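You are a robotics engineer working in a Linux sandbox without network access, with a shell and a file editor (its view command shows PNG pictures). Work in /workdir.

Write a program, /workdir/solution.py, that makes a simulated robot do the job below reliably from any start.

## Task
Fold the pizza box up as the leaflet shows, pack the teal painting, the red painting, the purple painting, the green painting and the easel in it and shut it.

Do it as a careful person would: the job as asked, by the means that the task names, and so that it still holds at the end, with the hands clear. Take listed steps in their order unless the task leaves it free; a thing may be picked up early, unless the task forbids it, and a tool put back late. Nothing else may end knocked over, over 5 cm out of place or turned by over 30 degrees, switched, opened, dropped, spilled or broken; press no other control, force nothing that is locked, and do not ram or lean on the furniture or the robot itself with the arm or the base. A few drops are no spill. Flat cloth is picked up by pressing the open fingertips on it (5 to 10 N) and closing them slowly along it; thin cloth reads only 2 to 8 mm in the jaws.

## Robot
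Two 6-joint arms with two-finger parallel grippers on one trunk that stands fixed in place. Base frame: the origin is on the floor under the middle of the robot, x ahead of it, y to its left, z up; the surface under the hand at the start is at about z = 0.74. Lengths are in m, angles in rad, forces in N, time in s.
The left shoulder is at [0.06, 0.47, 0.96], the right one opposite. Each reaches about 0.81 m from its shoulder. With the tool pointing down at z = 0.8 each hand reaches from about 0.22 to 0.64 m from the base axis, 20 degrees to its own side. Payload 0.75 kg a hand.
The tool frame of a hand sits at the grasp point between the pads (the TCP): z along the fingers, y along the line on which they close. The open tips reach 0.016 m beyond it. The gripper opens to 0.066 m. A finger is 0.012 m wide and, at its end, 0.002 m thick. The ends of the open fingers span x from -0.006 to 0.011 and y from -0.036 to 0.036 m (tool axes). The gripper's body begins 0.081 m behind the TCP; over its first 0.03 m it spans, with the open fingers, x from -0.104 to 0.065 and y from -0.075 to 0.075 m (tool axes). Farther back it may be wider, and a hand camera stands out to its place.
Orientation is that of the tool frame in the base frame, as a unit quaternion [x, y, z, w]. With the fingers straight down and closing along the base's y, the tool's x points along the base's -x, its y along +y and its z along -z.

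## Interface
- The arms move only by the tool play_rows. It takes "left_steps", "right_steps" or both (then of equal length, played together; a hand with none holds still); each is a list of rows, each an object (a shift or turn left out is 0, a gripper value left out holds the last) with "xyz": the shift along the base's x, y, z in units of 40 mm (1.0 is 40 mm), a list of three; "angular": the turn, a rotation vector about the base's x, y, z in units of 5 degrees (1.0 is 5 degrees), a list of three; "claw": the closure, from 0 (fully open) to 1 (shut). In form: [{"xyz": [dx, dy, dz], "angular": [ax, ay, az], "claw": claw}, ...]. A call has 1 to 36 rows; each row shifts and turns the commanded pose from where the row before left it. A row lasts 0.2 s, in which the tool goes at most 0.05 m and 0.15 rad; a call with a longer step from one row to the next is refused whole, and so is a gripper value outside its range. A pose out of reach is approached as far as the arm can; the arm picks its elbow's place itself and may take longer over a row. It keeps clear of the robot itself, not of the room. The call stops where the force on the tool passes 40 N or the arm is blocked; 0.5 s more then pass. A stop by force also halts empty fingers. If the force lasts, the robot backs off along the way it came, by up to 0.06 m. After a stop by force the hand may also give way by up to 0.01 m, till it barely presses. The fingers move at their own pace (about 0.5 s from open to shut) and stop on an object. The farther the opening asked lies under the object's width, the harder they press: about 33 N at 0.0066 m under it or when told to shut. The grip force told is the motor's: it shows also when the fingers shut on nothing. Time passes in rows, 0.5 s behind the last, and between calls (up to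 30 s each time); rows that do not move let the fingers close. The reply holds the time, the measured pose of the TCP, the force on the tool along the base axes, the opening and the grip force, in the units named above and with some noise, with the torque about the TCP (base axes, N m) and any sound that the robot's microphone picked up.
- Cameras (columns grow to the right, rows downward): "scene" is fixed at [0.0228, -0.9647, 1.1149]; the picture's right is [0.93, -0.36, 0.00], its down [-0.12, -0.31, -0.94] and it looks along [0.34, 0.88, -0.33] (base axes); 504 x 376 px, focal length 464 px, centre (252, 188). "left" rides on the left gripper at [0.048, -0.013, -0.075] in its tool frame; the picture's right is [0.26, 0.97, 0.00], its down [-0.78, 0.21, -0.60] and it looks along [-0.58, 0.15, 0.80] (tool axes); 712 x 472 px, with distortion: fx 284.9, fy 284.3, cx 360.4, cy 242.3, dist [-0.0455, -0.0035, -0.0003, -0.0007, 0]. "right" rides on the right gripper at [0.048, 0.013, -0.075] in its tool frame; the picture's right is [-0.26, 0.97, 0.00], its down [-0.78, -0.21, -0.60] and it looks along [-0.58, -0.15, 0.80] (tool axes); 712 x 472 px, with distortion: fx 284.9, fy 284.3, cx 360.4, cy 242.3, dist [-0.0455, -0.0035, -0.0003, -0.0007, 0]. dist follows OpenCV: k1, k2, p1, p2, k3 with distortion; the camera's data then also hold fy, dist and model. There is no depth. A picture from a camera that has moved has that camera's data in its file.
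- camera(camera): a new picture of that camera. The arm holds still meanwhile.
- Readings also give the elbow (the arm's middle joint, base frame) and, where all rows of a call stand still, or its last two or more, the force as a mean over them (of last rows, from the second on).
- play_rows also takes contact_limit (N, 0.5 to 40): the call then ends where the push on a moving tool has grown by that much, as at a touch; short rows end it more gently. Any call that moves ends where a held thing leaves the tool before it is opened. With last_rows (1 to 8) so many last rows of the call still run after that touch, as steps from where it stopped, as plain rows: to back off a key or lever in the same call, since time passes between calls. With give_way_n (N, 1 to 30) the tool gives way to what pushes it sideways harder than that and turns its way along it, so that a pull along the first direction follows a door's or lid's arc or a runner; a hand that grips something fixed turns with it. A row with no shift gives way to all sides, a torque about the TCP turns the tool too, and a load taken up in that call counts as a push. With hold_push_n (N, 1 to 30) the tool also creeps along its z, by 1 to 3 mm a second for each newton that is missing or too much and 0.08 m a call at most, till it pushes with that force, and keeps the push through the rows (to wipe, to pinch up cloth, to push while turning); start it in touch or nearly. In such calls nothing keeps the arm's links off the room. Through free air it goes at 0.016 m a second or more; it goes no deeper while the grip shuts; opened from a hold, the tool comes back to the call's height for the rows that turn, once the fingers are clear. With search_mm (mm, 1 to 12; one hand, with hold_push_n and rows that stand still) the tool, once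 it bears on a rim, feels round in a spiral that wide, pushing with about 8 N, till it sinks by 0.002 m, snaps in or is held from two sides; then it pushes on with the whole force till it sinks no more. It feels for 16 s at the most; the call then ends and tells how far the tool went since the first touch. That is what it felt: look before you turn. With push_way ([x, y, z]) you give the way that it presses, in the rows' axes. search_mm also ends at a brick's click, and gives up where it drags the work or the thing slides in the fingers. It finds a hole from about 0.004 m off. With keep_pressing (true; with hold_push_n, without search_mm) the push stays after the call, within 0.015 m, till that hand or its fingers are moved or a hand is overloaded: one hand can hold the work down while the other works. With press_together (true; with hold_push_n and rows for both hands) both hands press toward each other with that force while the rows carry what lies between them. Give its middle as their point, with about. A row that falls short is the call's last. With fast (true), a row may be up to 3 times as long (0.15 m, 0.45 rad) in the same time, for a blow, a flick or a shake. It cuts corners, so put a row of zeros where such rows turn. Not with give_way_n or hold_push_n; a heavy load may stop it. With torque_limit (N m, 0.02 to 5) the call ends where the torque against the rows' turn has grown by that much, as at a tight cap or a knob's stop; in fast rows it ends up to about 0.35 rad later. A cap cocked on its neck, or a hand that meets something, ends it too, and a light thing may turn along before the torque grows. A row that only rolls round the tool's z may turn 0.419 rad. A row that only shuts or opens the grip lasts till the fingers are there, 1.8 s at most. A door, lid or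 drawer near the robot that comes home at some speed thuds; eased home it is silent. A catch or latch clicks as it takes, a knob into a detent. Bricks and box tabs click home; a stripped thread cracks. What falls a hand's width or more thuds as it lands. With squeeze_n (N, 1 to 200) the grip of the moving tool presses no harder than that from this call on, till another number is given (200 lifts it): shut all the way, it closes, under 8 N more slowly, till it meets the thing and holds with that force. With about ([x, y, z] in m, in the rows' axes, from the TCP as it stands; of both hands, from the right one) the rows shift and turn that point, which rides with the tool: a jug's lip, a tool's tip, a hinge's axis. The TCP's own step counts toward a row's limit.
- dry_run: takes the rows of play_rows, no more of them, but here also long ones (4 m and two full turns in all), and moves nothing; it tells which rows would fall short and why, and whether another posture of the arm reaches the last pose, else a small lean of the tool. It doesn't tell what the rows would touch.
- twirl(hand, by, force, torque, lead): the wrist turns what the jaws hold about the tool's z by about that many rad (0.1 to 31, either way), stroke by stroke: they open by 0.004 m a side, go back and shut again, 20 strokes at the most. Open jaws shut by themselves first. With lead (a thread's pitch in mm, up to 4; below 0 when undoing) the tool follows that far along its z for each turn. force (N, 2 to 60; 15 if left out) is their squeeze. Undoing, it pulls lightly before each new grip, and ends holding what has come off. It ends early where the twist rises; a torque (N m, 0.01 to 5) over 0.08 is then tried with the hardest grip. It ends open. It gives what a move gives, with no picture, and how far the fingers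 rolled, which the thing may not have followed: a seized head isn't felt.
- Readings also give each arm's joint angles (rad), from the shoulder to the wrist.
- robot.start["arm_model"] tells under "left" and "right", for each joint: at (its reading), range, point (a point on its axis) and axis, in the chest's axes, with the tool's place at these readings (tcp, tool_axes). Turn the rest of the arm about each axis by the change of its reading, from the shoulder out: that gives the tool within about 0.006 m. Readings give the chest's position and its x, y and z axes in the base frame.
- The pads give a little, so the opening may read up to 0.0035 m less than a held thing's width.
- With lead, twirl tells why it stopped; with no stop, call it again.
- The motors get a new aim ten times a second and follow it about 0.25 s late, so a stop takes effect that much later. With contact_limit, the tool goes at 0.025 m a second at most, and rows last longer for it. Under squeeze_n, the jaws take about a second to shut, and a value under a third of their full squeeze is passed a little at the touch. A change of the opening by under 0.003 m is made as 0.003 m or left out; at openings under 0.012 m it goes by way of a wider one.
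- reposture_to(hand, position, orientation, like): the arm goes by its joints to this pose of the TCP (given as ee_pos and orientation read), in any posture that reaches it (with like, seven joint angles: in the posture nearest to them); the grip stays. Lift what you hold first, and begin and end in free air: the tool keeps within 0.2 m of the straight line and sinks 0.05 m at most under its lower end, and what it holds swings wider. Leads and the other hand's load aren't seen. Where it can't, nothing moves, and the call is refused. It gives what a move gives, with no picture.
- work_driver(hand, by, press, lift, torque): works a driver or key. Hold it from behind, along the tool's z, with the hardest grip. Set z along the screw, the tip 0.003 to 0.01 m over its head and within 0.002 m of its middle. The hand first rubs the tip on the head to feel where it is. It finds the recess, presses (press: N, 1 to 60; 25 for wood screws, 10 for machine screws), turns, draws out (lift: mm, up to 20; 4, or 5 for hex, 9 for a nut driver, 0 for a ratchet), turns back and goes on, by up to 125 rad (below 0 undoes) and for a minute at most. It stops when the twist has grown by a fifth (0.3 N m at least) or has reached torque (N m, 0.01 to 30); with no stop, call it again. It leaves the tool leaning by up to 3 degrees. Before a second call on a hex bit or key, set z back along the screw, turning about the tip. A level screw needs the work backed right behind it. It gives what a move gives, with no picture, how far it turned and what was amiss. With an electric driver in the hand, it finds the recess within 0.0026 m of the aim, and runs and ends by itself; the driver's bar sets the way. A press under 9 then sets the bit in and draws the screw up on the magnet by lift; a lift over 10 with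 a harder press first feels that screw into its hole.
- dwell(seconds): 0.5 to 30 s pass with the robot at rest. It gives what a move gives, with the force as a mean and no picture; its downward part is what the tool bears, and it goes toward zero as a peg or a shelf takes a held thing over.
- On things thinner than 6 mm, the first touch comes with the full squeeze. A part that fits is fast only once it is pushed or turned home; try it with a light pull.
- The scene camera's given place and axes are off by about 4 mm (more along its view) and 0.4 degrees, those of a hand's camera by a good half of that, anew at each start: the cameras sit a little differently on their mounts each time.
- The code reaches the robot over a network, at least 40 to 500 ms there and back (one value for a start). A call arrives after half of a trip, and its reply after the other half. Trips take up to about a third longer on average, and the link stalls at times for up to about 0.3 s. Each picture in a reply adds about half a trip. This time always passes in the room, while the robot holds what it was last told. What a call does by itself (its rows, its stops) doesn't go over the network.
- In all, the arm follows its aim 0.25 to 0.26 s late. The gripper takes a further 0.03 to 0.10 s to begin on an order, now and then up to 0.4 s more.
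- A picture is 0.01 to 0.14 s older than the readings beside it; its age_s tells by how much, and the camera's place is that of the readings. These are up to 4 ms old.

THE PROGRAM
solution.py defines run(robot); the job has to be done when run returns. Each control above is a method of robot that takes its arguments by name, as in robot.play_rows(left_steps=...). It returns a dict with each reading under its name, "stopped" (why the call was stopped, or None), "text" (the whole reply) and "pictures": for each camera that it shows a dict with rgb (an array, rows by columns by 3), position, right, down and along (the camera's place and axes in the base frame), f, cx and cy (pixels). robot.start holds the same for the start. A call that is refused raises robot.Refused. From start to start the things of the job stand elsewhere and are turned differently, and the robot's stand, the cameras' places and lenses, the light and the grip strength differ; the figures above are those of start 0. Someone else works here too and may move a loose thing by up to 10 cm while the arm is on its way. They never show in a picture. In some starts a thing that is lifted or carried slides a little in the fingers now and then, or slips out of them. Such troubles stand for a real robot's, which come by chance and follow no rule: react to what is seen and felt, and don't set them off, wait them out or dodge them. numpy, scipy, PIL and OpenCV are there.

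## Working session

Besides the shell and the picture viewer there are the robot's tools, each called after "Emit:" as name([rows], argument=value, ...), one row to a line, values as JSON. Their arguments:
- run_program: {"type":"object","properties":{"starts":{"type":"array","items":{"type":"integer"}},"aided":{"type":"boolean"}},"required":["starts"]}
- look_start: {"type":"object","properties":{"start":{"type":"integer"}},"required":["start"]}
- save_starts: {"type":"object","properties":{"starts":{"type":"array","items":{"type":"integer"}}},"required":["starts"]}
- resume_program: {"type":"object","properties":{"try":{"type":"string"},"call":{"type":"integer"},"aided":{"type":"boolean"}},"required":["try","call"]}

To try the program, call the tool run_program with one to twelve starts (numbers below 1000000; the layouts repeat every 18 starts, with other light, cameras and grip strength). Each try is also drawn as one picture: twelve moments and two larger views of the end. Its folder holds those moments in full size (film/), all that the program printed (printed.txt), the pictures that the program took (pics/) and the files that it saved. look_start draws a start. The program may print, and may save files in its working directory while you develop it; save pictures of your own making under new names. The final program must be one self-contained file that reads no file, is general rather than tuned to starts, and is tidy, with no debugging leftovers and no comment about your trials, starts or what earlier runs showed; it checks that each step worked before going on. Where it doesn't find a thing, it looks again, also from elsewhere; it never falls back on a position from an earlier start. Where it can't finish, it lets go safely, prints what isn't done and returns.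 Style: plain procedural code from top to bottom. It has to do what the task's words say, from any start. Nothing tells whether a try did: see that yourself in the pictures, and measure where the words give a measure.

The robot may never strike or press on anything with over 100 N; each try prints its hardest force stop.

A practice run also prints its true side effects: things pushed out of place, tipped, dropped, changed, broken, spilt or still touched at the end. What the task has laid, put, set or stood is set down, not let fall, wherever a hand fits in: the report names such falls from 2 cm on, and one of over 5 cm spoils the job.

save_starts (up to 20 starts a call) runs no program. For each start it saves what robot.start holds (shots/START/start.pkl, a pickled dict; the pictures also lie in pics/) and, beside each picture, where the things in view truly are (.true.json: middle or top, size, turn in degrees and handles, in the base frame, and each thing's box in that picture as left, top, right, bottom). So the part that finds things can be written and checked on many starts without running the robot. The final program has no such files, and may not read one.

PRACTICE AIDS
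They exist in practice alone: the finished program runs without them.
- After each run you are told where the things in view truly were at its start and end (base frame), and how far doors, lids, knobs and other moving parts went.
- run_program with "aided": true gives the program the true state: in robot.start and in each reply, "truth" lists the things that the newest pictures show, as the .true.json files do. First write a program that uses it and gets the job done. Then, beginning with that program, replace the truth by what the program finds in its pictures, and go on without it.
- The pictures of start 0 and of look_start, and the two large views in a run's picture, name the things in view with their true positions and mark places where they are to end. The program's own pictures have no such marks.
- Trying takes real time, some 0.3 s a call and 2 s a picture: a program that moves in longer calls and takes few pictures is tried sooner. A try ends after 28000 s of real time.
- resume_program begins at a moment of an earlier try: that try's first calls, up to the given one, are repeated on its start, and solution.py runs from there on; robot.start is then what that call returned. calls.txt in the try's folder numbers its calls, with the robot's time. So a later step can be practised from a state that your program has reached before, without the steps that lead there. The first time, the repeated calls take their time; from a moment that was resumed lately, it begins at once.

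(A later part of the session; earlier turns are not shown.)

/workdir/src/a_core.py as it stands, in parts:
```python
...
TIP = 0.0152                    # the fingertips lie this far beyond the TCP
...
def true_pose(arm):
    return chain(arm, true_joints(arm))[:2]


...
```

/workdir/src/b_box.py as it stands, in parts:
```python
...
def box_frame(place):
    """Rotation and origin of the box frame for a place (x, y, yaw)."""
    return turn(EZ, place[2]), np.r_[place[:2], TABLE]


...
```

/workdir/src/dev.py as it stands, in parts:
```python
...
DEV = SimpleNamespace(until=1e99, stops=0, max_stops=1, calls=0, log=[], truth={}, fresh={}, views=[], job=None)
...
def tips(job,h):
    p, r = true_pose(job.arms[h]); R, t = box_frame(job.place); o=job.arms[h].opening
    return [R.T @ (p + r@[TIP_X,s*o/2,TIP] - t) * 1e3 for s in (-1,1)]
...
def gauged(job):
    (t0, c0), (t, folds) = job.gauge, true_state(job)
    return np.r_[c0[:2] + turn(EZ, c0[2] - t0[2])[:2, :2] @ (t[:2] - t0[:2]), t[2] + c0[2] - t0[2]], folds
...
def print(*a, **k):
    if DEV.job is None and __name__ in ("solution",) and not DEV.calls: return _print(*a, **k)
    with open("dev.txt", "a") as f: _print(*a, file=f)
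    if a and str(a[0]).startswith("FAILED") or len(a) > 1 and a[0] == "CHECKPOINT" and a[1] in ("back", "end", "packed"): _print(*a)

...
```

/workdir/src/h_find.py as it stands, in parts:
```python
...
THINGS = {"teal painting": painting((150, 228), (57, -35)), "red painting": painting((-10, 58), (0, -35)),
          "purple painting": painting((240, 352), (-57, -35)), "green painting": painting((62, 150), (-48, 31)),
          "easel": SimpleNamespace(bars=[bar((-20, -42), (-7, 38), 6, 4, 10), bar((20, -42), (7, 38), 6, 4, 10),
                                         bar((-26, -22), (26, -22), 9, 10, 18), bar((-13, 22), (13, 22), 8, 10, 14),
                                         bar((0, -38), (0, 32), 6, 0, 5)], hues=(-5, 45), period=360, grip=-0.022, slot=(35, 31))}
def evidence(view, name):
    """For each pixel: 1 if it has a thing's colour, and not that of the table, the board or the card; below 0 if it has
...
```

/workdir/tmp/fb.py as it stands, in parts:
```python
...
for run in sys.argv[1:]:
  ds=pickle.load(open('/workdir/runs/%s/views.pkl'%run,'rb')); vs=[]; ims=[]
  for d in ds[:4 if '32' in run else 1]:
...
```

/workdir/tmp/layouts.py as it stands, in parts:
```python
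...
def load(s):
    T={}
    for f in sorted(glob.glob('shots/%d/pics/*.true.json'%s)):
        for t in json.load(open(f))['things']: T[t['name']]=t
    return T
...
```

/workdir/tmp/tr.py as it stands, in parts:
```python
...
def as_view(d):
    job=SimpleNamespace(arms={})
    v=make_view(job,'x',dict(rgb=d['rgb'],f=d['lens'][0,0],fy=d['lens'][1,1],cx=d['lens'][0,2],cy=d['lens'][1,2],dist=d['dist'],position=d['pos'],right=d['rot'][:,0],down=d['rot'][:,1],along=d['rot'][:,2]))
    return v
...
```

```bash
cd /workdir && echo "== 35"; sed -n '/CHECKPOINT back/,$p' runs/095_start35/dev.txt | cut -c1-130 | head -120
```

```text
== 35
CHECKPOINT back call 615 t 1574 341 -181 y1 t0 | be84,84 w96,98,67 L34,7
618 found teal  [327.3 266.4 749. ] y2 s0.89 box [-11.5 444.1] err [-2.6  0.9  0. ] y0 tilt 0
618 found red p [330.3 174.3 749. ] y3 s0.78 box [-10. 352.] err [-1.5 -1.2  0. ] y1 tilt 0
618 found purpl [423.9 268.  749. ] y-1 s0.90 box [ 85.2 444.1] err [-1.1 -0.3  0. ] y-1 tilt 0
618 found green [425.5 177.2 749. ] y4 s0.97 box [ 85.2 353.3] err [-1.3 -1.1  0. ] y0 tilt 0
618 found easel [518.4 223.7 749. ] y272 s0.80 box [178.9 398.2] err [-2.5 -2.4  0. ] y0 tilt 0
-- teal painting left (0, 0) [305.   5. 740.] -70.0
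620 seen teal  [327.3 264.1 749. ] y1 s0.94 box [-11.5 441.8] err [-2.6 -1.4  0. ] y-1 tilt 0
622 seen teal  [326.6 264.1 749. ] y-0 s0.92 box [-12.2 441.8] err [-3.3 -1.4  0. ] y-2 tilt 0
626 grip left tip [326.5 266.1 752.7] op 49.5 F [-2.4  0.6  5.7] t 1596
629 down left tip [305.3   5.5 746. ] op 49.5 F [ 0.8 -2.2  3.2] t 1605
-- teal painting right (0, 0) [ 403.9 -211.5  743. ] 0.9735052227472671
635 seen teal  [237.5  35.7 740. ] y-90 s0.63 box [-105.2  215. ] err [-69.9  27.2   0. ] y-21 tilt 0
-- teal painting right (270, 24) [ 403.9 -211.5  743. ] -269.0264947772527
639 seen teal  [251.7 119.3 740. ] y-90 s0.59 box [-89.5 298.3] err [-55.7 110.8   0. ] y-21 tilt 0
-- teal painting left (90, 0) [305.   5. 740.] -160.0
644 seen teal  [306.4   5.4 740. ] y-69 s0.55 box [-36.8 183.5] err [-1.  -3.1  0. ] y0 tilt 0
-- teal painting right (0, 0) [ 403.9 -211.5  743. ] 0.9735052227472671
648 seen teal  [238.2  37.6 740. ] y-90 s0.64 box [-104.4  216.9] err [-69.2  29.1   0. ] y-21 tilt 0
-- teal painting right (270, 24) [ 403.9 -211.5  743. ] -269.0264947772527
652 seen teal  [250.2 167.  740. ] y-90 s0.61 box [-90.2 346. ] err [-57.2 158.5   0. ] y-21 tilt 0
-- teal painting left (90, 0) [305.   5. 740.] -160.0
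657 seen teal  [305.6   5.3 740. ] y-69 s0.82 box [-37.6 183.4] err [-1.8 -3.2  0. ] y0 tilt 0
-- teal painting right (0, 0) [ 403.9 -211.5  743. ] 0.9735052227472671
661 seen teal  [237.4  35.2 740. ] y-90 s0.64 box [-105.3  214.5] err [-70.   26.7   0. ] y-21 tilt 0
-- teal painting right (270, 24) [ 403.9 -211.5  743. ] -269.0264947772527
665 seen teal  [251.6 120.3 740. ] y-90 s0.60 box [-89.6 299.3] err [-55.8 111.8   0. ] y-21 tilt 0
-- teal painting left (90, 0) [305.   5. 740.] -160.0
670 seen teal  [306.3   5.6 740. ] y-69 s0.52 box [-36.9 183.7] err [-1.1 -2.9  0. ] y0 tilt 0
-- teal painting right (0, 0) [ 403.9 -211.5  743. ] 0.9735052227472671
674 seen teal  [238.   34.8 740. ] y-90 s0.65 box [-104.7  214.1] err [-69.4  26.3   0. ] y-21 tilt 0
-- teal painting right (270, 24) [ 403.9 -211.5  743. ] -269.0264947772527
678 seen teal  [249.3 197.2 740. ] y-90 s0.63 box [-90.6 376.3] err [-58.1 188.7   0. ] y-21 tilt 0
-- teal painting left (90, 0) [305.   5. 740.] -160.0
not seen teal painting 8.39424808940309e-17
692 found teal  [306.5   5.  740. ] y20 s0.96 box [-36.7 183.1] err [-0.9 -3.5  0. ] y-1 tilt 0
-- teal painting right (0, 0) [ 403.9 -211.5  743. ] 0.9735052227472671
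695 seen teal  [272.8 -54.2 740. ] y2 s0.69 box [-71.4 124.5] err [-34.6 -62.7   0. ] y-19 tilt 0
-- teal painting right (0, 0) [ 403.9 -211.5  743. ] 0.9735052227472671
698 seen teal  [ 221.8 -118.7  740. ] y-0 s0.65 box [-123.5   60.9] err [ -85.6 -127.2    0. ] y-21 tilt 0
-- red painting left (0, 0) [305.   5. 740.] -70.0
702 seen red p [330.3 173.6 749. ] y3 s0.88 box [-10.  351.3] err [-1.5 -1.9  0. ] y1 tilt 0
704 seen red p [329.6 173.6 749. ] y0 s0.89 box [-10.7 351.3] err [-2.2 -1.9  0. ] y-2 tilt 0
709 grip left tip [328.7 174.9 752.9] op 49.5 F [ 1.2 -2.5  5.8] t 1805
712 down left tip [306.7   3.6 755.4] op 49.2 F [-4.8  9.7 16.2] t 1814
-- red painting right (0, 0) [ 346.9 -212.5  743. ] 0.9735052227472671
718 seen red p [305.7   1.3 740. ] y-70 s0.84 box [-37.6 179.4] err [  0.3  -4.2 -16. ] y-1 tilt 0
720 seen red p [307.9  -1.  740. ] y-68 s0.83 box [-35.4 177.1] err [  2.5  -6.5 -16. ] y1 tilt 0
726 grip right tip [307.5  -3.1 743.2] op 50.2 F [-1.9 -4.1  4.5] t 1840
729 down right tip [ 347.2 -211.4  749.2] op 49.8 F [1.3 1.7 3.1] t 1850
734 locate 346 -178 y1 err [-1.4  0.8  0.5] n87 s0.84 d0.7 
736 overview 346 -178 y1 err [-0.8  1.5  0.5] n246 s0.79 d0.6 
737 seen red p [ 342.4 -212.5  743. ] y-1 s0.67 box [ -4.3 -34.7] err [  5.4   1.1 -16. ] y0 tilt 0
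-- purple painting left (0, 0) [305.   5. 740.] -70.0
740 seen purpl [422.4 267.3 749. ] y0 s0.96 box [ 84.5 443.5] err [-2.6 -1.   0. ] y0 tilt 0
742 seen purpl [422.4 267.3 749. ] y0 s0.94 box [ 84.5 443.5] err [-2.6 -1.   0. ] y0 tilt 0
747 grip left tip [420.9 268.3 753.3] op 49.5 F [-0.8  0.6  5.3] t 1877
750 down left tip [304.9   4.1 745.9] op 49.5 F [-5.5  9.5  2.9] t 1887
-- purple painting right (0, 0) [ 289.7 -213.7  743. ] 1.0462241279357252
756 seen purpl [307.3   6.5 740. ] y-68 s0.85 box [-35.4 184.9] err [0.9 1.  0. ] y2 tilt 0
not seen purple painting 0.25715873113034704
762 found purpl [383.5 -32.7 740. ] y15 s0.96 box [ 40.1 144.3] err [-0.9 -3.1  0. ] y0 tilt 0
-- purple painting right (0, 0) [ 289.7 -213.7  743. ] 1.0462241279357252
765 seen purpl [385.  -29.7 740. ] y15 s0.85 box [ 41.7 147.3] err [ 0.6 -0.1  0. ] y0 tilt 0
767 seen purpl [385.7 -29.  740. ] y15 s0.84 box [ 42.4 148. ] err [1.3 0.6 0. ] y0 tilt 0
773 grip right tip [384.8 -28.9 744.1] op 49.5 F [3.9 5.4 5.8] t 1936
776 down right tip [ 291.1 -212.7  752.5] op 49.5 F [-0.1  0.3 14. ] t 1946
781 locate 346 -178 y1 err [-1.1  0.7  0.6] n89 s0.84 d0.7 
783 overview 346 -178 y1 err [-0.6  1.4  0.6] n239 s0.75 d0.7 
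784 seen red p [ 346.9 -211.8  743. ] y1 s0.65 box [ -0. -34.] err [  6.9  -0.2 -16. ] y2 tilt 0
785 seen purpl [ 292.7 -213.   743. ] y0 s0.89 box [-54.3 -34.3] err [1.7 0.4 0. ] y-1 tilt 40
-- green painting left (0, 0) [305.   5. 740.] -70.0
788 seen green [425.5 177.2 749. ] y4 s0.97 box [ 85.8 353.4] err [-1.3 -1.1  0. ] y0 tilt 0
790 seen green [424.8 177.2 749. ] y4 s0.96 box [ 85.1 353.4] err [-2.  -1.1  0. ] y0 tilt 0
796 grip left tip [423.9 177.8 753.4] op 49.5 F [ 1.1 -1.6  2.2] t 1975
799 down left tip [305.3   6.9 744.9] op 49.5 F [-4.1  7.4  4.5] t 1984
-- green painting right (0, 0) [ 297.7 -147.6  743. ] 1.0619792300709292
805 seen green [307.3  10.2 740. ] y-69 s0.89 box [-35.5 188.6] err [-0.1  0.7  0. ] y1 tilt 0
807 seen green [308.    9.5 740. ] y-69 s0.87 box [-34.8 187.9] err [ 0.6 -0.   0. ] y1 tilt 0
813 grip right tip [308.7   8.5 744.9] op 49.5 F [3.3 8.8 6.6] t 2011
816 down right tip [ 296.7 -147.8  749.1] op 49.5 F [1.2 2.2 2.8] t 2020
821 locate 346 -178 y1 err [-1.5  0.7  0.6] n88 s0.86 d0.7 
822 seen red p [ 344.6 -215.5  743. ] y0 s0.79 box [ -1.7 -37.5] err [  3.6  -3.9 -16. ] y1 tilt 0
823 seen purpl [ 287.4 -217.5  743. ] y-6 s0.78 box [-59.  -38.4] err [-0.6 -2.1  0. ] y-4 tilt 20
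824 seen green [ 294.  -149.8  743. ] y-0 s0.69 box [-50.9  29.2] err [-0.1 -1.4  0. ] y0 tilt 0
-- easel left (90, 0) [305.   5. 740.] -160.0
827 seen easel [518.4 225.2 749. ] y271 s0.84 box [181.3 399.4] err [-2.5 -0.9  0. ] y-1 tilt 0
829 seen easel [517.6 225.2 749. ] y272 s0.84 box [180.5 399.4] err [-3.3 -0.9  0. ] y0 tilt 0
835 grip left tip [495.1 225.9 754. ] op 51.2 F [ 0.1 -0.5  4.7] t 2048
838 down left tip [296.9  27.3 745.6] op 51.2 F [ 0.5 -1.9  2.7] t 2058
-- easel right (90, 0) [ 379.9 -146.2  743. ] -88.79350986525704
not seen easel 1.094119567525186e-17
854 found easel [304.3   5.7 740. ] y199 s0.65 box [-37.4 184.4] err [-1.1 -2.8  0. ] y0 tilt 0
-- easel right (90, 0) [ 379.9 -146.2  743. ] -88.79350986525704
not seen easel 2.7694724053380044e-17
867 found easel [304.3   5.7 740. ] y198 s0.65 box [-37.4 184.4] err [-1.1 -2.8  0. ] y-1 tilt 0
-- easel right (90, 0) [ 379.9 -146.2  743. ] -88.79350986525704
not seen easel 4.0766235559186704e-17
880 found easel [304.3   5.7 740. ] y198 s0.65 box [-37.4 184.4] err [-1.1 -2.8  0. ] y-1 tilt 0
-- easel right (90, 0) [ 379.9 -146.2  743. ] -88.79350986525704
not seen easel 6.079510280167116e-17
893 found easel [304.3   5.7 740. ] y198 s0.64 box [-37.4 184.4] err [-1.1 -2.8  0. ] y-1 tilt 0
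-- easel right (90, 0) [ 379.9 -146.2  743. ] -88.79350986525704
not seen easel 5.163549779046332e-17
906 found easel [305.    5.7 740. ] y198 s0.65 box [-36.7 184.4] err [-0.4 -2.8  0. ] y-1 tilt 0
-- easel right (90, 0) [ 379.9 -146.2  743. ] -88.79350986525704
not seen easel 3.734324431638084e-17
919 found easel [304.3   5.7 740. ] y198 s0.64 box [-37.4 184.4] err [-1.1 -2.8  0. ] y-1 tilt 0
-- easel right (90, 0) [ 379.9 -146.2  743. ] -88.79350986525704
not seen easel 5.19229143913094e-17
932 found easel [304.3   5.7 740. ] y199 s0.64 box [-37.4 184.4] err [-1.1 -2.8  0. ] y0 tilt 0
-- easel right (90, 0) [ 379.9 -146.2  743. ] -88.79350986525704
not seen easel 4.071429487420208e-17
945 found easel [304.3   5.8 740. ] y199 s0.64 box [-37.4 184.5] err [-1.1 -2.7  0. ] y0 tilt 0
-- easel right (90, 0) [ 379.9 -146.2  743. ] -88.79350986525704
not seen easel 5.585204672549635e-17
958 found easel [304.2   5.8 740. ] y199 s0.64 box [-37.5 184.5] err [-1.2 -2.7  0. ] y0 tilt 0
-- easel right (90, 0) [ 379.9 -146.2  743. ] -88.79350986525704
not seen easel 3.579662922693089e-17
971 found easel [304.3   5.8 740. ] y198 s0.64 box [-37.4 184.5] err [-1.1 -2.7  0. ] y-1 tilt 0
```

```bash
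cd /workdir/tmp && cat > vw.py <<'EOF'
from tr import *
run=sys.argv[1]; calls=[int(c) for c in sys.argv[2].split(',')]; name=sys.argv[3] if len(sys.argv)>3 else None
tiles=[]
for d in pickle.load(open('/workdir/runs/%s/views.pkl'%run,'rb')):
    if d['call'] in calls:
        v=as_view(d); im=cv2.resize(v.rgb[...,::-1],(534,354)); cv2.putText(im,str(d['call']),(5,20),0,0.7,(0,255,255),2)
        if name:
            e=evidence(v,[n for n in THINGS if n.startswith(name)][0]); e=np.clip(e*190+64,0,255).astype(np.uint8)
            im=np.vstack([im,cv2.resize(np.repeat(e[...,None],3,2),(534,354))])
        tiles.append(im)
while len(tiles)%3: tiles.append(tiles[0]*0)
cv2.imwrite('a.png',np.vstack([np.hstack(tiles[i:i+3]) for i in range(0,len(tiles),3)]))
EOF
python3 vw.py 095_start35 635,639,695 teal; cp a.png b.png; python3 - <<'EOF'
from tr import *
print([ (d['call'],d['camera']) for d in pickle.load(open('/workdir/runs/095_start35/views.pkl','rb')) if 838<d['call']<860])
print([ (d['call'],d['camera']) for d in pickle.load(open('/workdir/runs/095_start33/views.pkl','rb')) if 680<d['call']])
L=pickle.load(open('/workdir/runs/095_start33/log.pkl','rb'))
for c,n,r,a in L:
    if 687<=c<=698: print(c,n,r.get('time_s'),r.get('left_ee_pos'),r.get('left_opening'),r.get('left_finger_force'),r.get('left_ft_force'))
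cks=pickle.load(open('/workdir/runs/095_start33/cks.pkl','rb'))
for c in range(686,702):
    if c in cks: t=pickle.loads(cks[c])[2]['red painting']; print(c,t['centre'],t['yaw'],t['tilt'])
EOF
```

```text
[(844, 'right'), (848, 'left'), (850, 'left'), (852, 'left'), (854, 'left'), (857, 'right')]
[(682, 'left'), (698, 'right'), (702, 'left'), (704, 'left'), (706, 'left'), (708, 'left'), (710, 'left'), (713, 'right'), (715, 'right'), (717, 'right')]
687 play_rows 1697.5 [0.5381, 0.1247, 0.7693] 0.066 0.0 [1.5, -0.7, 3.1]
688 play_rows 1700.2 [0.5378, 0.1249, 0.7681] 0.0495 18.3 [-3.5, 2.8, 4.5]
689 play_rows 1708.0 [0.3274, 0.0223, 0.8066] 0.0495 19.0 [5.9, -10.3, -4.2]
690 play_rows 1710.4 [0.3069, 0.0121, 0.7806] 0.0495 17.7 [-1.0, 1.0, 2.8]
691 play_rows 1711.4 [0.3072, 0.0126, 0.7802] 0.0495 18.2 [3.8, -6.6, -6.4]
692 play_rows 1713.0 [0.3073, 0.0131, 0.7618] 0.0495 18.6 [-1.4, 2.7, 3.2]
693 play_rows 1714.4 [0.3069, 0.0136, 0.7611] 0.0585 0.1 [-0.5, 1.5, 1.9]
694 play_rows 1715.8 [0.3076, 0.0116, 0.786] 0.0585 0.1 [1.4, -2.6, -5.6]
695 play_rows 1717.1 [0.3074, 0.0128, 0.8067] 0.0585 0.0 [1.1, -3.1, -6.0]
696 play_rows 1722.1 [0.3222, 0.4255, 1.0178] 0.0585 0.0 [7.7, -1.5, 1.4]
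697 play_rows 1727.2 [0.3213, 0.4256, 1.0178] 0.0585 0.1 [4.6, -1.3, 1.5]
698 camera None None None None None
686 [0.537, 0.116, 0.757] 12.0 0
687 [0.537, 0.116, 0.757] 12.0 0
688 [0.537, 0.116, 0.757] 12.0 0
690 [0.302, 0.009, 0.771] -162.0 1
691 [0.302, 0.01, 0.771] -162.0 1
692 [0.302, 0.01, 0.752] -162.0 1
693 [0.2, 0.011, 0.026] -20.0 81
694 [0.2, 0.011, 0.026] -20.0 81
695 [0.2, 0.011, 0.026] -20.0 81
696 [0.2, 0.011, 0.026] -20.0 82
697 [0.2, 0.011, 0.026] -21.0 83
698 [0.2, 0.011, 0.026] -21.0 83
699 [0.2, 0.011, 0.026] -21.0 83
700 [0.2, 0.011, 0.026] -21.0 84
701 [0.2, 0.011, 0.025] -21.0 85
```

View /workdir/tmp/b.png

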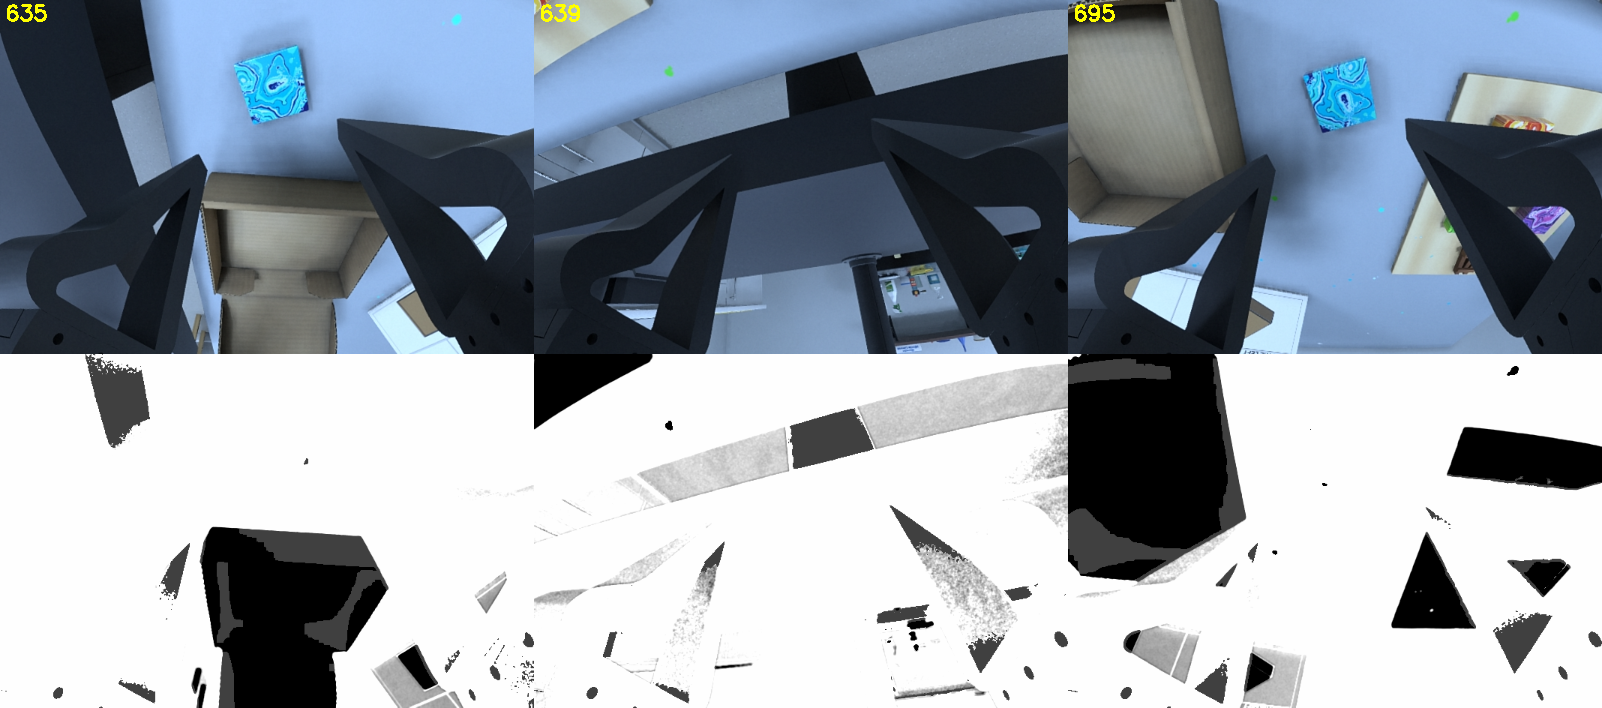

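```bash
cd /workdir && echo "== 50"; sed -n '/CHECKPOINT back/,$p' runs/095_start50/dev.txt | grep -A14 -m1 -e "-- easel" | cut -c1-130; sed -n '/CHECKPOINT back/,$p' runs/095_start50/dev.txt | grep -E "not seen|SLIP|STOP" | sort | uniq -c | sort -rn | head -8; echo "== 30";  sed -n '/CHECKPOINT far wing/,$p' runs/095_start30/dev.txt | cut -c1-170
```

```text
== 50
-- easel left (90, 33) [305.   5. 740.] -180.0
800 seen easel [658. 115. 749.] y249 s0.74 box [316.  288.9] err [-0.9 -0.4  0. ] y-1 tilt 0
802 seen easel [657.3 115.7 749. ] y250 s0.86 box [315.3 289.6] err [-1.6  0.3  0. ] y0 tilt 0
806 grip left tip [637.3 120.2 755.4] op 51.2 F [-4.9  4.4  3.5] t 1886
809 down left tip [304.2  25.9 745.5] op 51.2 F [-4.5  6.   4.4] t 1896
-- easel right (90, 0) [ 382.1 -148.3  743. ] -88.89684230346998
815 seen easel [305.8   5.  740. ] y-179 s0.51 box [-38.3 185.7] err [-0.2  3.   0. ] y1 tilt 0
not seen easel 0.2508691627692744
827 found easel [305.7   2.7 740. ] y180 s0.61 box [-38.4 183.4] err [-0.3  0.7  0. ] y0 tilt 0
-- easel right (90, 0) [ 382.1 -148.3  743. ] -88.89684230346998
830 seen easel [305.8   4.2 740. ] y181 s0.50 box [-38.3 184.9] err [-0.2  2.2  0. ] y1 tilt 0
not seen easel 0.24208652722781107
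842 found easel [305.7   2.7 740. ] y180 s0.60 box [-38.4 183.4] err [-0.3  0.7  0. ] y0 tilt 0
-- easel right (90, 0) [ 382.1 -148.3  743. ] -88.89684230346998
845 seen easel [305.7   4.9 740. ] y181 s0.50 box [-38.4 185.6] err [-0.3  2.9  0. ] y1 tilt 0
      1 not seen easel 0.2573986929664517
      1 not seen easel 0.25536904168204794
      1 not seen easel 0.2552095399285755
      1 not seen easel 0.2537325675512922
      1 not seen easel 0.2536148751617237
      1 not seen easel 0.2508691627692744
      1 not seen easel 0.2502803013899932
      1 not seen easel 0.24778687244434347
== 30
CHECKPOINT far wing call 565 t 1531 351 -176 y-5 t0 | be83,82 w100,0,0
567 locate 350 -178 y-6 err [ 1.5 -1.6 -0.6] n87 s0.96 d1.4 
575 locate 385 -176 y3 err [ 1.4  1.2 -0.3] n256 s0.96 d0.6 nw 0/0
-- near wing (1, 0) 0.13
585 slip 14 [-77 -224 2.7][-118 -223 12.1] op42 gf0 F[-5 1 17] 386 -176 y4 t0 | be83,82 w100,0,0
589 locate 385 -176 y3 err [ 1.5  1.1 -0.4] n240 s0.94 d0.7 nw 1/0
-- near wing (1, 0) 0.13
599 slip 14 [-76 -224 2.5][-117 -224 12.0] op42 gf0 F[-5 0 14] 385 -176 y4 t0 | be83,82 w100,0,0
603 locate 384 -175 y3 err [ 1.2  1.1 -0.2] n238 s0.93 d0.8 nw 2/0
-- near wing (1, 0) 0.13
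616 slip 14 [-75 -223 2.5][-117 -223 12.0] op42 gf0 F[-5 -1 17] 383 -176 y4 t0 | be83,82 w100,0,0
620 locate 382 -176 y3 err [ 1.4  0.9 -0.3] n244 s0.96 d0.8 nw 1/0
-- near wing (1, 0) 0.12
631 slip 14 [-75 -224 2.3][-117 -224 11.7] op43 gf0 F[-5 -1 21] 382 -176 y3 t0 | be83,82 w100,0,0
635 locate 381 -176 y3 err [ 1.   0.5 -0.3] n249 s0.98 d0.9 nw 2/0
-- near wing (1, 0) 0.12
648 slip 14 [-77 -224 2.4][-118 -224 11.9] op42 gf0 F[-6 -1 20] 381 -177 y3 t0 | be83,82 w100,0,0
652 locate 380 -176 y3 err [ 1.4  0.9 -0.4] n240 s0.93 d0.7 nw 2/0
-- near wing (1, 0) 0.12
663 slip 14 [-80 -223 2.5][-122 -223 12.3] op43 gf0 F[-7 -2 20] 380 -177 y3 t0 | be83,82 w100,0,0
667 locate 378 -176 y3 err [ 0.9  1.  -0.3] n245 s0.95 d0.7 nw 2/0
-- near wing (1, 0) 0.11
FAILED the near wing could not be folded up
```

```bash
cd /workdir && echo "== 41"; sed -n '/CHECKPOINT back/,$p' runs/095_start41/dev.txt | grep -E "^--|not seen|SLIP|STOP" | cut -c1-100; for s in 19 44 27 46 49 52 22; do echo "== $s"; sed -n '/CHECKPOINT back/,$p' runs/095_start$s/dev.txt | grep -E "not seen|SLIP|STOP" | cut -c1-100; done; grep -h -E "160/96|162/102|167/102|172/101" runs/09[45]_*/dev.txt | awk '{print $2,$3,$4,$5,$6,$7}' | paste - - - -
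```

```text
== 41
-- teal painting left (0, 0) [305.   5. 740.] -70.0
-- teal painting right (0, 0) [ 409.4 -218.8  743. ] -0.8450939052274937
-- teal painting right (0, 0) [ 406.2 -219.1  743. ] -0.8117894791882008
-- red painting left (0, 0) [305.   5. 740.] -70.0
-- red painting right (0, 0) [ 349.7 -217.8  743. ] -0.47066044712379024
-- purple painting left (270, 12) [305.   5. 740.] -340.0
-- purple painting right (0, 0) [ 292.8 -217.4  743. ] -0.3019394421385741
-- green painting left (270, 24) [305.   5. 740.] -340.0
-- green painting right (0, 0) [ 302.1 -151.7  743. ] -0.22463534844603655
-- easel left (90, 33) [305.   5. 740.] -180.0
-- easel right (90, 0) [ 385. -152.  743.] -90.2687654516695
not seen easel 0.32547799297630425
-- easel right (90, 0) [ 385. -152.  743.] -90.2687654516695
not seen easel 0.3220805211086716
-- easel right (90, 0) [ 385. -152.  743.] -90.2687654516695
not seen easel 0.30639472875702245
-- easel right (90, 0) [ 385. -152.  743.] -90.2687654516695
not seen easel 0.3315130898473044
-- easel right (90, 0) [ 385. -152.  743.] -90.2687654516695
not seen easel 0.29980226972203466
-- easel right (90, 0) [ 385. -152.  743.] -90.2687654516695
not seen easel 0.3252338098905042
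-- easel right (90, 0) [ 385. -152.  743.] -90.2687654516695
  STOP 980 stopped in row 12 (left hand): the held thing left the tool; the commanded pose is now th
== 19
  STOP 846 stopped in row 13 (left hand): the held thing left the tool; the commanded pose is now th
== 44
  STOP 842 stopped in row 13 (left hand): the held thing left the tool; the commanded pose is now th
SLIPPED easel
  STOP 897 stopped in row 14 (left hand): the held thing left the tool; the commanded pose is now th
== 27
== 46
  STOP 818 stopped in row 16 (left hand): the held thing left the tool; the commanded pose is now th
== 49
  STOP 898 stopped in row 13 (left hand): the held thing left the tool; the commanded pose is now th
== 52
== 22
  STOP 867 stopped in row 3 (right hand): the force on the tool passed its limit at 44 N (the readin
160/96 b85 a161 f103 rho12 gap-0.1	162/102 b86 a164 f112 rho12 gap-0.6	167/102 b86 a168 f124 rho12 gap-1.3	172/101 b87 a175 f123 rho12 gap-1.8
160/96 b85 a156 f104 rho27 gap-0.3	162/102 b85 a157 f112 rho28 gap-0.8	167/102 b86 a162 f116 rho28 gap-0.7	172/101 b86 a168 f114 rho26 gap-0.9
160/96 b89 a156 f97 rho27 gap-1.2	162/102 b89 a158 f108 rho27 gap-1.8	167/102 b88 a162 f113 rho28 gap-1.6	172/101 b88 a167 f112 rho26 gap-2.0
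160/96 b85 a158 f91 rho23 gap-2.1	162/102 b85 a157 f104 rho28 gap-1.7	167/102 b86 a162 f113 rho28 gap-1.5	172/101 b86 a169 f111 rho26 gap-1.2
160/96 b85 a157 f94 rho25 gap-1.7	162/102 b85 a157 f108 rho28 gap-1.7	167/102 b86 a162 f110 rho28 gap-1.3	172/101 b86 a168 f109 rho28 gap-0.9
160/96 b85 a157 f96 rho27 gap-0.4	162/102 b85 a158 f108 rho28 gap-0.3	167/102 b86 a162 f113 rho29 gap-0.1	172/101 b86 a169 f110 rho26 gap0.0
160/96 b85 a160 f94 rho17 gap1.3	162/102 b85 a161 f114 rho16 gap0.8	167/102 b86 a167 f123 rho16 gap-0.2	172/101 b87 a173 f124 rho16 gap-0.9
160/96 b87 a180 f87 rho-40 gap-8.1	162/102 b87 a180 f87 rho-37 gap-11.1	167/102 b87 a180 f87 rho-22 gap-10.7	172/101 b87 a180 f87 rho-6 gap-8.9
160/96 b87 a179 f87 rho-39 gap-7.8	162/102 b87 a179 f87 rho-36 gap-11.0	167/102 b87 a179 f87 rho-22 gap-10.6	172/101 b88 a181 f86 rho-6 gap-8.4
160/96 b85 a156 f101 rho26 gap-0.9	162/102 b85 a158 f108 rho26 gap-1.0	167/102 b86 a163 f111 rho26 gap-1.3	172/101 b86 a169 f110 rho24 gap-1.6
160/96 b86 a164 f66 rho5 gap0.5	162/102 b86 a167 f66 rho5 gap0.5	167/102 b87 a171 f63 rho4 gap0.9	172/101 b90 a177 f33 rho-43 gap-24.1
160/96 b85 a158 f94 rho21 gap-0.9	162/102 b85 a160 f106 rho21 gap-1.0	167/102 b86 a164 f115 rho22 gap-1.3	172/101 b87 a171 f114 rho22 gap-1.3
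160/96 b85 a155 f104 rho30 gap-0.1	162/102 b84 a155 f110 rho31 gap0.2	167/102 b86 a162 f114 rho31 gap0.3	172/101 b86 a168 f113 rho28 gap0.8
160/96 b86 a155 f101 rho28 gap1.3	162/102 b85 a158 f107 rho27 gap1.1	167/102 b86 a162 f116 rho27 gap0.9	172/101 b86 a170 f113 rho25 gap0.7
160/96 b85 a160 f90 rho15 gap-0.2	162/102 b85 a158 f107 rho27 gap-0.6	167/102 b86 a162 f116 rho27 gap-0.6	172/101 b86 a169 f113 rho26 gap-0.7
160/96 b85 a156 f103 rho27 gap0.8	162/102 b85 a158 f114 rho28 gap0.9	167/102 b86 a162 f119 rho28 gap0.7	172/101 b86 a169 f117 rho26 gap0.5
160/96 b85 a159 f97 rho18 gap0.8	162/102 b85 a161 f108 rho18 gap0.3	167/102 b86 a166 f119 rho18 gap-0.4	172/101 b87 a172 f118 rho18 gap-0.8
```

```bash
cd /workdir && for d in runs/094_* runs/095_*; do echo -n "$(basename $d): "; grep -E "^-- (far|near|top|flap)|slip|STOP.*force|lift [0-9]|hook" $d/dev.txt | sed -E 's/^-- (far|near) (side|wing).*/|\1\2/; s/^-- (top|flap).*/|\1/; s/^[0-9]+ slip ([0-9]+).*/SLIP\1/; s/.*STOP.*/STOP/; s/^[0-9]+ lift.*/L/; s/^[0-9]+ hook.*/H/; s/farside/fs/; s/nearside/ns/; s/farwing/fw/; s/nearwing/nw/' | tr '\n' ' ' | sed 's/ |/ /g'; echo; done
```

```text
094_start18: |fs fs fs L fs L fs H ns ns ns L ns L ns H top top top top L fw fw L fw L fw H nw SLIP31 nw nw STOP L nw H flap flap L flap L 
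094_start20: |fs SLIP22 fs fs fs L fs L fs H fs H ns SLIP14 ns SLIP14 ns SLIP14 ns ns ns L ns H ns H top top top top L fw SLIP14 fw fw L fw H nw STOP SLIP0 nw SLIP31 nw nw L nw H flap SLIP0 flap SLIP0 flap flap flap L 
094_start21: |fs fs fs L fs L fs H ns ns ns L ns H ns H top top top top L top L fw SLIP14 fw SLIP22 fw fw L fw H nw nw nw L nw H flap flap flap L 
094_start23: 
094_start24: |fs fs fs L fs L fs H ns ns ns L ns H top top top top L fw fw fw L fw H nw nw nw L nw H flap flap L 
094_start25: |fs fs fs L fs H fs H ns ns ns L STOP ns L ns H top top top top L fw fw L fw L fw H nw nw nw L nw H flap flap L flap H flap L 
094_start26: 
094_start28: 
094_start29: |ns ns ns L ns L ns H fs fs fs L fs H top top top top L top L fw fw fw L fw H nw SLIP14 nw SLIP14 nw nw nw L nw H flap flap L flap L 
094_start31: 
094_start32: 
094_start34: |fs fs fs L fs H fs H ns ns ns L ns L ns H top top top top L STOP fw fw L fw H nw nw nw L nw H flap flap L 
095_start19: |ns ns ns L ns L ns H fs fs fs L fs L fs H fs H top top top top L fw fw L fw L fw H nw SLIP14 nw nw nw L nw H flap flap flap L 
095_start22: |fs fs fs L fs L fs H ns ns ns ns STOP L ns L ns H ns H top top top top L fw fw L fw H nw nw nw STOP L nw H flap flap L STOP 
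095_start27: |fs fs fs L fs L fs H ns ns ns ns L ns L ns H top top top top L fw fw fw L fw L fw H nw nw nw L nw H flap flap L 
095_start30: |fs fs fs L fs H ns SLIP14 ns SLIP22 ns ns ns ns L ns H ns H top top top top L fw SLIP14 fw L fw fw L fw L fw H nw SLIP14 nw SLIP14 nw SLIP14 nw SLIP14 nw SLIP14 nw SLIP14 nw 
095_start33: |ns ns ns L ns H ns H fs fs fs L fs L fs H top top top top L fw fw L fw L fw H nw nw nw L nw H flap flap flap L 
095_start35: |fs SLIP14 fs fs fs L fs H fs H ns ns ns L ns H top top top L fw SLIP14 fw fw L fw L fw H nw nw nw STOP L nw H flap flap L flap L 
095_start41: |ns ns ns ns L ns H fs fs fs L fs H fs H top top top L top L fw SLIP31 fw L fw L fw H nw SLIP31 nw nw L nw H flap flap L flap L 
095_start44: |ns SLIP31 ns ns ns L ns L ns H ns H fs fs fs L fs L fs H top top top top L top L fw fw fw L fw H nw nw nw L nw H flap flap flap L 
095_start46: |ns ns ns L ns H fs fs fs L fs L fs H fs H top top top top top L fw fw L fw H nw nw nw L nw H flap flap L 
095_start49: |fs SLIP22 fs fs SLIP32 fs STOP L fs L fs H fs H ns ns ns L ns H ns H top top top top L top L top L fw fw L fw L fw H nw SLIP14 nw nw SLIP2 nw L nw H flap flap flap L 
095_start50: |fs fs fs L fs L fs H ns STOP SLIP31 ns ns L ns L ns H top top top top L fw fw L fw L fw H nw nw SLIP2 nw L nw STOP H nw H flap flap flap L 
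095_start52: |fs fs fs L fs H fs H ns ns ns L ns L ns H ns H top top top top L fw fw L fw H nw nw L nw H flap flap L 
```

```bash
cd /workdir/tmp && cat > st.py <<'EOF'
from tr import *
run,a,b=sys.argv[1],int(sys.argv[2]),int(sys.argv[3]); name=sys.argv[4]
L=pickle.load(open('/workdir/runs/%s/log.pkl'%run,'rb')); cks=pickle.load(open('/workdir/runs/%s/cks.pkl'%run,'rb'))
for c,n,r,_ in L:
    if a<=c<=b and n=='play_rows' and c in cks:
        d,_,T=pickle.loads(cks[c]); job=SimpleNamespace(**d); DEV.truth=T; DEV.fresh=T; arm=job.arms['right']
        pl,f=gauged(job); R,t=box_frame(pl); p,rr=true_pose(arm); tips=[R.T@(p+rr@[0.004,s*arm.opening/2,TIP]-t)*1e3 for s in (-1,1)]
        z=R.T@rr[:,2]
        print(c,tips[0],tips[1],'op %.1f cmd %.1f gf %.1f'%(arm.opening*1e3,(1-arm.claw)*66,r['right_finger_force']),'F',R.T@arm.force,'lean %.1f %.1f'%(np.degrees(np.arctan2(z[0],-z[2])),np.degrees(np.arctan2(z[1],-z[2]))),'%s %.1f'%(name,f[name]),'lid %.1f back %.1f'%(f['lid'],f['back']))
EOF
python3 st.py 095_start30 578 587 "near wing"; echo; python3 st.py 095_start30 592 600 "near wing"; echo;  python3 st.py 095_start30 606 617 "near wing"; echo; grep -n -A3 -m1 -e "-- near wing" ../runs/095_start27/dev.txt ../runs/095_start19/dev.txt | cut -c1-150; grep -B1 -m1 -e "-- near wing" ../runs/095_start27/dev.txt ../runs/095_start19/dev.txt | cut -c1-150
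```

```text
578 [ -71.8 -224.6    2.8] [-137.6 -223.4   -0.3] op 65.8 cmd 66.0 gf 0.1 F [ 0.2 -0.1  3. ] lean 2.8 -0.2 near wing 0.2 lid 0.1 back -0.2
579 [ -73.1 -223.9    2.8] [-132.  -222.6   -0.4] op 59.0 cmd 59.0 gf 0.1 F [-6.1 -0.5  2.9] lean 3.1 -0.2 near wing 0.1 lid 0.1 back -0.1
580 [ -74.6 -223.9    2.7] [-132.3 -222.4   -0.1] op 57.7 cmd 59.0 gf 0.0 F [-1.1 -1.8  7.1] lean 2.8 -0.2 near wing 0.1 lid 0.1 back -0.1
581 [ -74.3 -224.     2.6] [-132.2 -222.6   -0.4] op 58.0 cmd 59.0 gf 0.0 F [ 2.  -0.1 17.2] lean 2.9 -0.2 near wing 0.1 lid 0.1 back -0.1
582 [ -74.6 -224.     2.5] [-132.2 -222.5   -0.3] op 57.7 cmd 59.0 gf 0.1 F [ 0.7  0.  17.8] lean 2.7 -0.2 near wing 0.1 lid 0.1 back -0.1
583 [ -76.3 -224.2    2. ] [-131.4 -222.9    2.4] op 55.1 cmd 43.6 gf 8.7 F [-7.7 -1.2 22.7] lean -0.3 -0.1 near wing 4.3 lid 0.0 back -0.1
584 [ -76.1 -224.     2.2] [-130.  -222.7    8.3] op 54.3 cmd 43.3 gf 11.0 F [-10.  -1.  26.] lean -6.5 -0.0 near wing 12.4 lid 0.0 back -0.1
585 [ -76.6 -224.     2.7] [-117.9 -223.3   12.1] op 42.4 cmd 42.5 gf 0.1 F [-4.8  0.7 16.7] lean -12.8 0.1 near wing 0.1 lid 0.0 back -0.0
586 [ -77.6 -224.1    3.3] [-143.3 -223.     6. ] op 65.8 cmd 66.0 gf 0.0 F [ 5.5  1.1 -4.8] lean -2.4 -0.1 near wing 0.1 lid 0.0 back -0.0
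587 [ -78.5 -224.5   48.2] [-144.3 -223.6   50.8] op 65.8 cmd 65.8 gf 0.0 F [-0.1 -0.6 -6.6] lean -2.3 -0.2 near wing 0.1 lid 0.0 back -0.0

592 [ -70.7 -224.2    3.1] [-135.9 -223.2   -0.2] op 65.3 cmd 66.0 gf 0.1 F [3.8 0.1 6. ] lean 2.9 -0.1 near wing 0.1 lid 0.0 back -0.0
593 [ -73.  -224.3    2.3] [-132.8 -223.3   -0.5] op 59.8 cmd 59.0 gf 1.7 F [-4.5 -0.4  8.4] lean 2.7 -0.1 near wing 0.1 lid 0.0 back -0.0
594 [ -74.3 -224.     1.9] [-133.  -223.    -0.9] op 58.8 cmd 59.0 gf 0.0 F [ 5.4  1.8 13.6] lean 2.8 -0.1 near wing 0.1 lid 0.0 back -0.0
595 [ -74.5 -224.1    1.9] [-132.9 -223.1   -0.9] op 58.5 cmd 59.0 gf 0.0 F [ 2.2  0.  19.3] lean 2.8 -0.1 near wing 0.1 lid 0.0 back -0.0
596 [ -75.3 -224.     1.6] [-132.9 -223.    -0.9] op 57.7 cmd 59.0 gf 0.1 F [-1.  -1.3 20.9] lean 2.5 -0.1 near wing 0.1 lid 0.0 back -0.0
597 [ -75.2 -224.     2. ] [-131.1 -223.3    2.4] op 55.9 cmd 43.6 gf 11.6 F [-7.8 -0.1 24.2] lean -0.3 0.0 near wing 4.2 lid 0.0 back -0.0
598 [ -75.  -224.1    2.1] [-130.  -223.3    8.5] op 55.4 cmd 43.2 gf 15.5 F [-10.   -2.1  27.8] lean -6.7 0.3 near wing 13.1 lid 0.0 back -0.0
599 [ -75.3 -224.4    2.5] [-116.6 -224.1   12. ] op 42.4 cmd 42.4 gf 0.0 F [-4.7  0.3 14. ] lean -13.0 0.0 near wing 0.0 lid 0.0 back -0.0
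600 [ -76.  -224.2    3.3] [-141.8 -223.6    6.2] op 65.8 cmd 66.0 gf 0.1 F [ 5.5  1.5 -5. ] lean -2.5 -0.1 near wing 0.0 lid 0.0 back -0.0

606 [ -68.6 -224.4    7.9] [-134.3 -223.7    4.3] op 65.8 cmd 66.0 gf 0.1 F [-1.1 -0.7  3.3] lean 3.2 -0.3 near wing 0.0 lid 0.0 back -0.0
607 [ -71.1 -224.5    7.9] [-136.8 -224.1    4.3] op 65.8 cmd 66.0 gf 0.2 F [ 6.4  1.4 -5.4] lean 3.2 0.1 near wing 0.0 lid 0.0 back -0.0
608 [ -71.  -224.6    8. ] [-136.7 -224.2    4.2] op 65.8 cmd 66.0 gf 0.1 F [-5.3 -1.2  2.9] lean 3.2 0.2 near wing 0.0 lid 0.0 back -0.0
609 [ -72.  -223.5    2.6] [-137.  -222.9   -0.5] op 65.0 cmd 66.0 gf 0.0 F [-1.3 -1.2  9.1] lean 2.7 0.0 near wing 0.0 lid 0.0 back -0.0
610 [ -72.8 -223.7    2.6] [-132.5 -223.2   -0.1] op 59.8 cmd 59.0 gf 2.7 F [-8.9 -1.5  9.9] lean 2.6 -0.0 near wing 0.0 lid 0.0 back -0.0
611 [ -73.8 -223.7    2.4] [-132.5 -223.1   -0.3] op 58.8 cmd 59.0 gf 0.1 F [ 4.7  0.6 13.3] lean 2.7 -0.1 near wing 0.0 lid 0.0 back -0.0
612 [ -74.1 -223.7    2.3] [-132.5 -223.1   -0.4] op 58.5 cmd 59.0 gf 0.0 F [ 1.8 -1.1 18.3] lean 2.7 -0.1 near wing 0.0 lid 0.0 back -0.0
613 [ -74.4 -223.6    2.2] [-132.5 -223.    -0.3] op 58.2 cmd 59.0 gf 0.0 F [ 1.1  0.5 16.5] lean 2.5 0.2 near wing 0.0 lid 0.0 back -0.0
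614 [ -75.2 -223.8    2. ] [-131.4 -223.4    2.7] op 56.2 cmd 44.1 gf 7.7 F [-7.5 -0.3 21.4] lean -0.7 0.3 near wing 4.8 lid 0.0 back -0.0
615 [ -74.8 -223.8    2.2] [-130.  -223.4    8.8] op 55.6 cmd 43.7 gf 11.2 F [-10.2  -1.3  27.5] lean -6.8 0.0 near wing 13.2 lid 0.0 back -0.0
616 [ -75.2 -223.9    2.5] [-116.2 -223.8   12. ] op 42.1 cmd 42.8 gf 0.0 F [-5.5 -0.9 17.2] lean -12.9 -0.1 near wing 0.1 lid 0.0 back -0.0
617 [ -75.4 -222.6    4.2] [-141.3 -222.4    6.7] op 66.0 cmd 66.0 gf 0.1 F [ 5.4  2.3 -4.4] lean -2.2 -0.0 near wing 0.1 lid 0.0 back -0.0

../runs/095_start27/dev.txt:126:-- near wing (1, 0) 0.13
../runs/095_start27/dev.txt-127-513 locate 389 -178 y5 err [ 0.7  1.5 -0.1] n223 s0.98 d0.9 nw 13/15
../runs/095_start27/dev.txt-128--- near wing (1, 0) 0.14
../runs/095_start27/dev.txt-129-532 locate 401 -174 y6 err [ 0.9  1.2 -0.1] n220 s0.97 d0.9 nw 33/32
--
../runs/095_start19/dev.txt:123:-- near wing (1, 0) 0.13
../runs/095_start19/dev.txt-124-477 slip 14 [-74 -225 3.1][-116 -224 12.6] op44 gf0 F[-3 -2 20] 387 -180 y4 t0 | s90,90 fe90,90 be81,83 F89,94,85 w96,
../runs/095_start19/dev.txt-125-481 locate 386 -178 y4 err [ 0.2  0.5 -0.2] n236 s0.92 d1.0 nw 2/3
../runs/095_start19/dev.txt-126--- near wing (1, 0) 0.13
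../runs/095_start27/dev.txt-493 locate 387 -180 y4 err [ 0.7  1.1 -0.2] n239 s0.98 d0.9 nw -0/0
../runs/095_start27/dev.txt:-- near wing (1, 0) 0.13
--
../runs/095_start19/dev.txt-466 locate 386 -180 y4 err [ 0.6 -0.1 -0.2] n234 s0.94 d0.8 nw 0/0
../runs/095_start19/dev.txt:-- near wing (1, 0) 0.13
```

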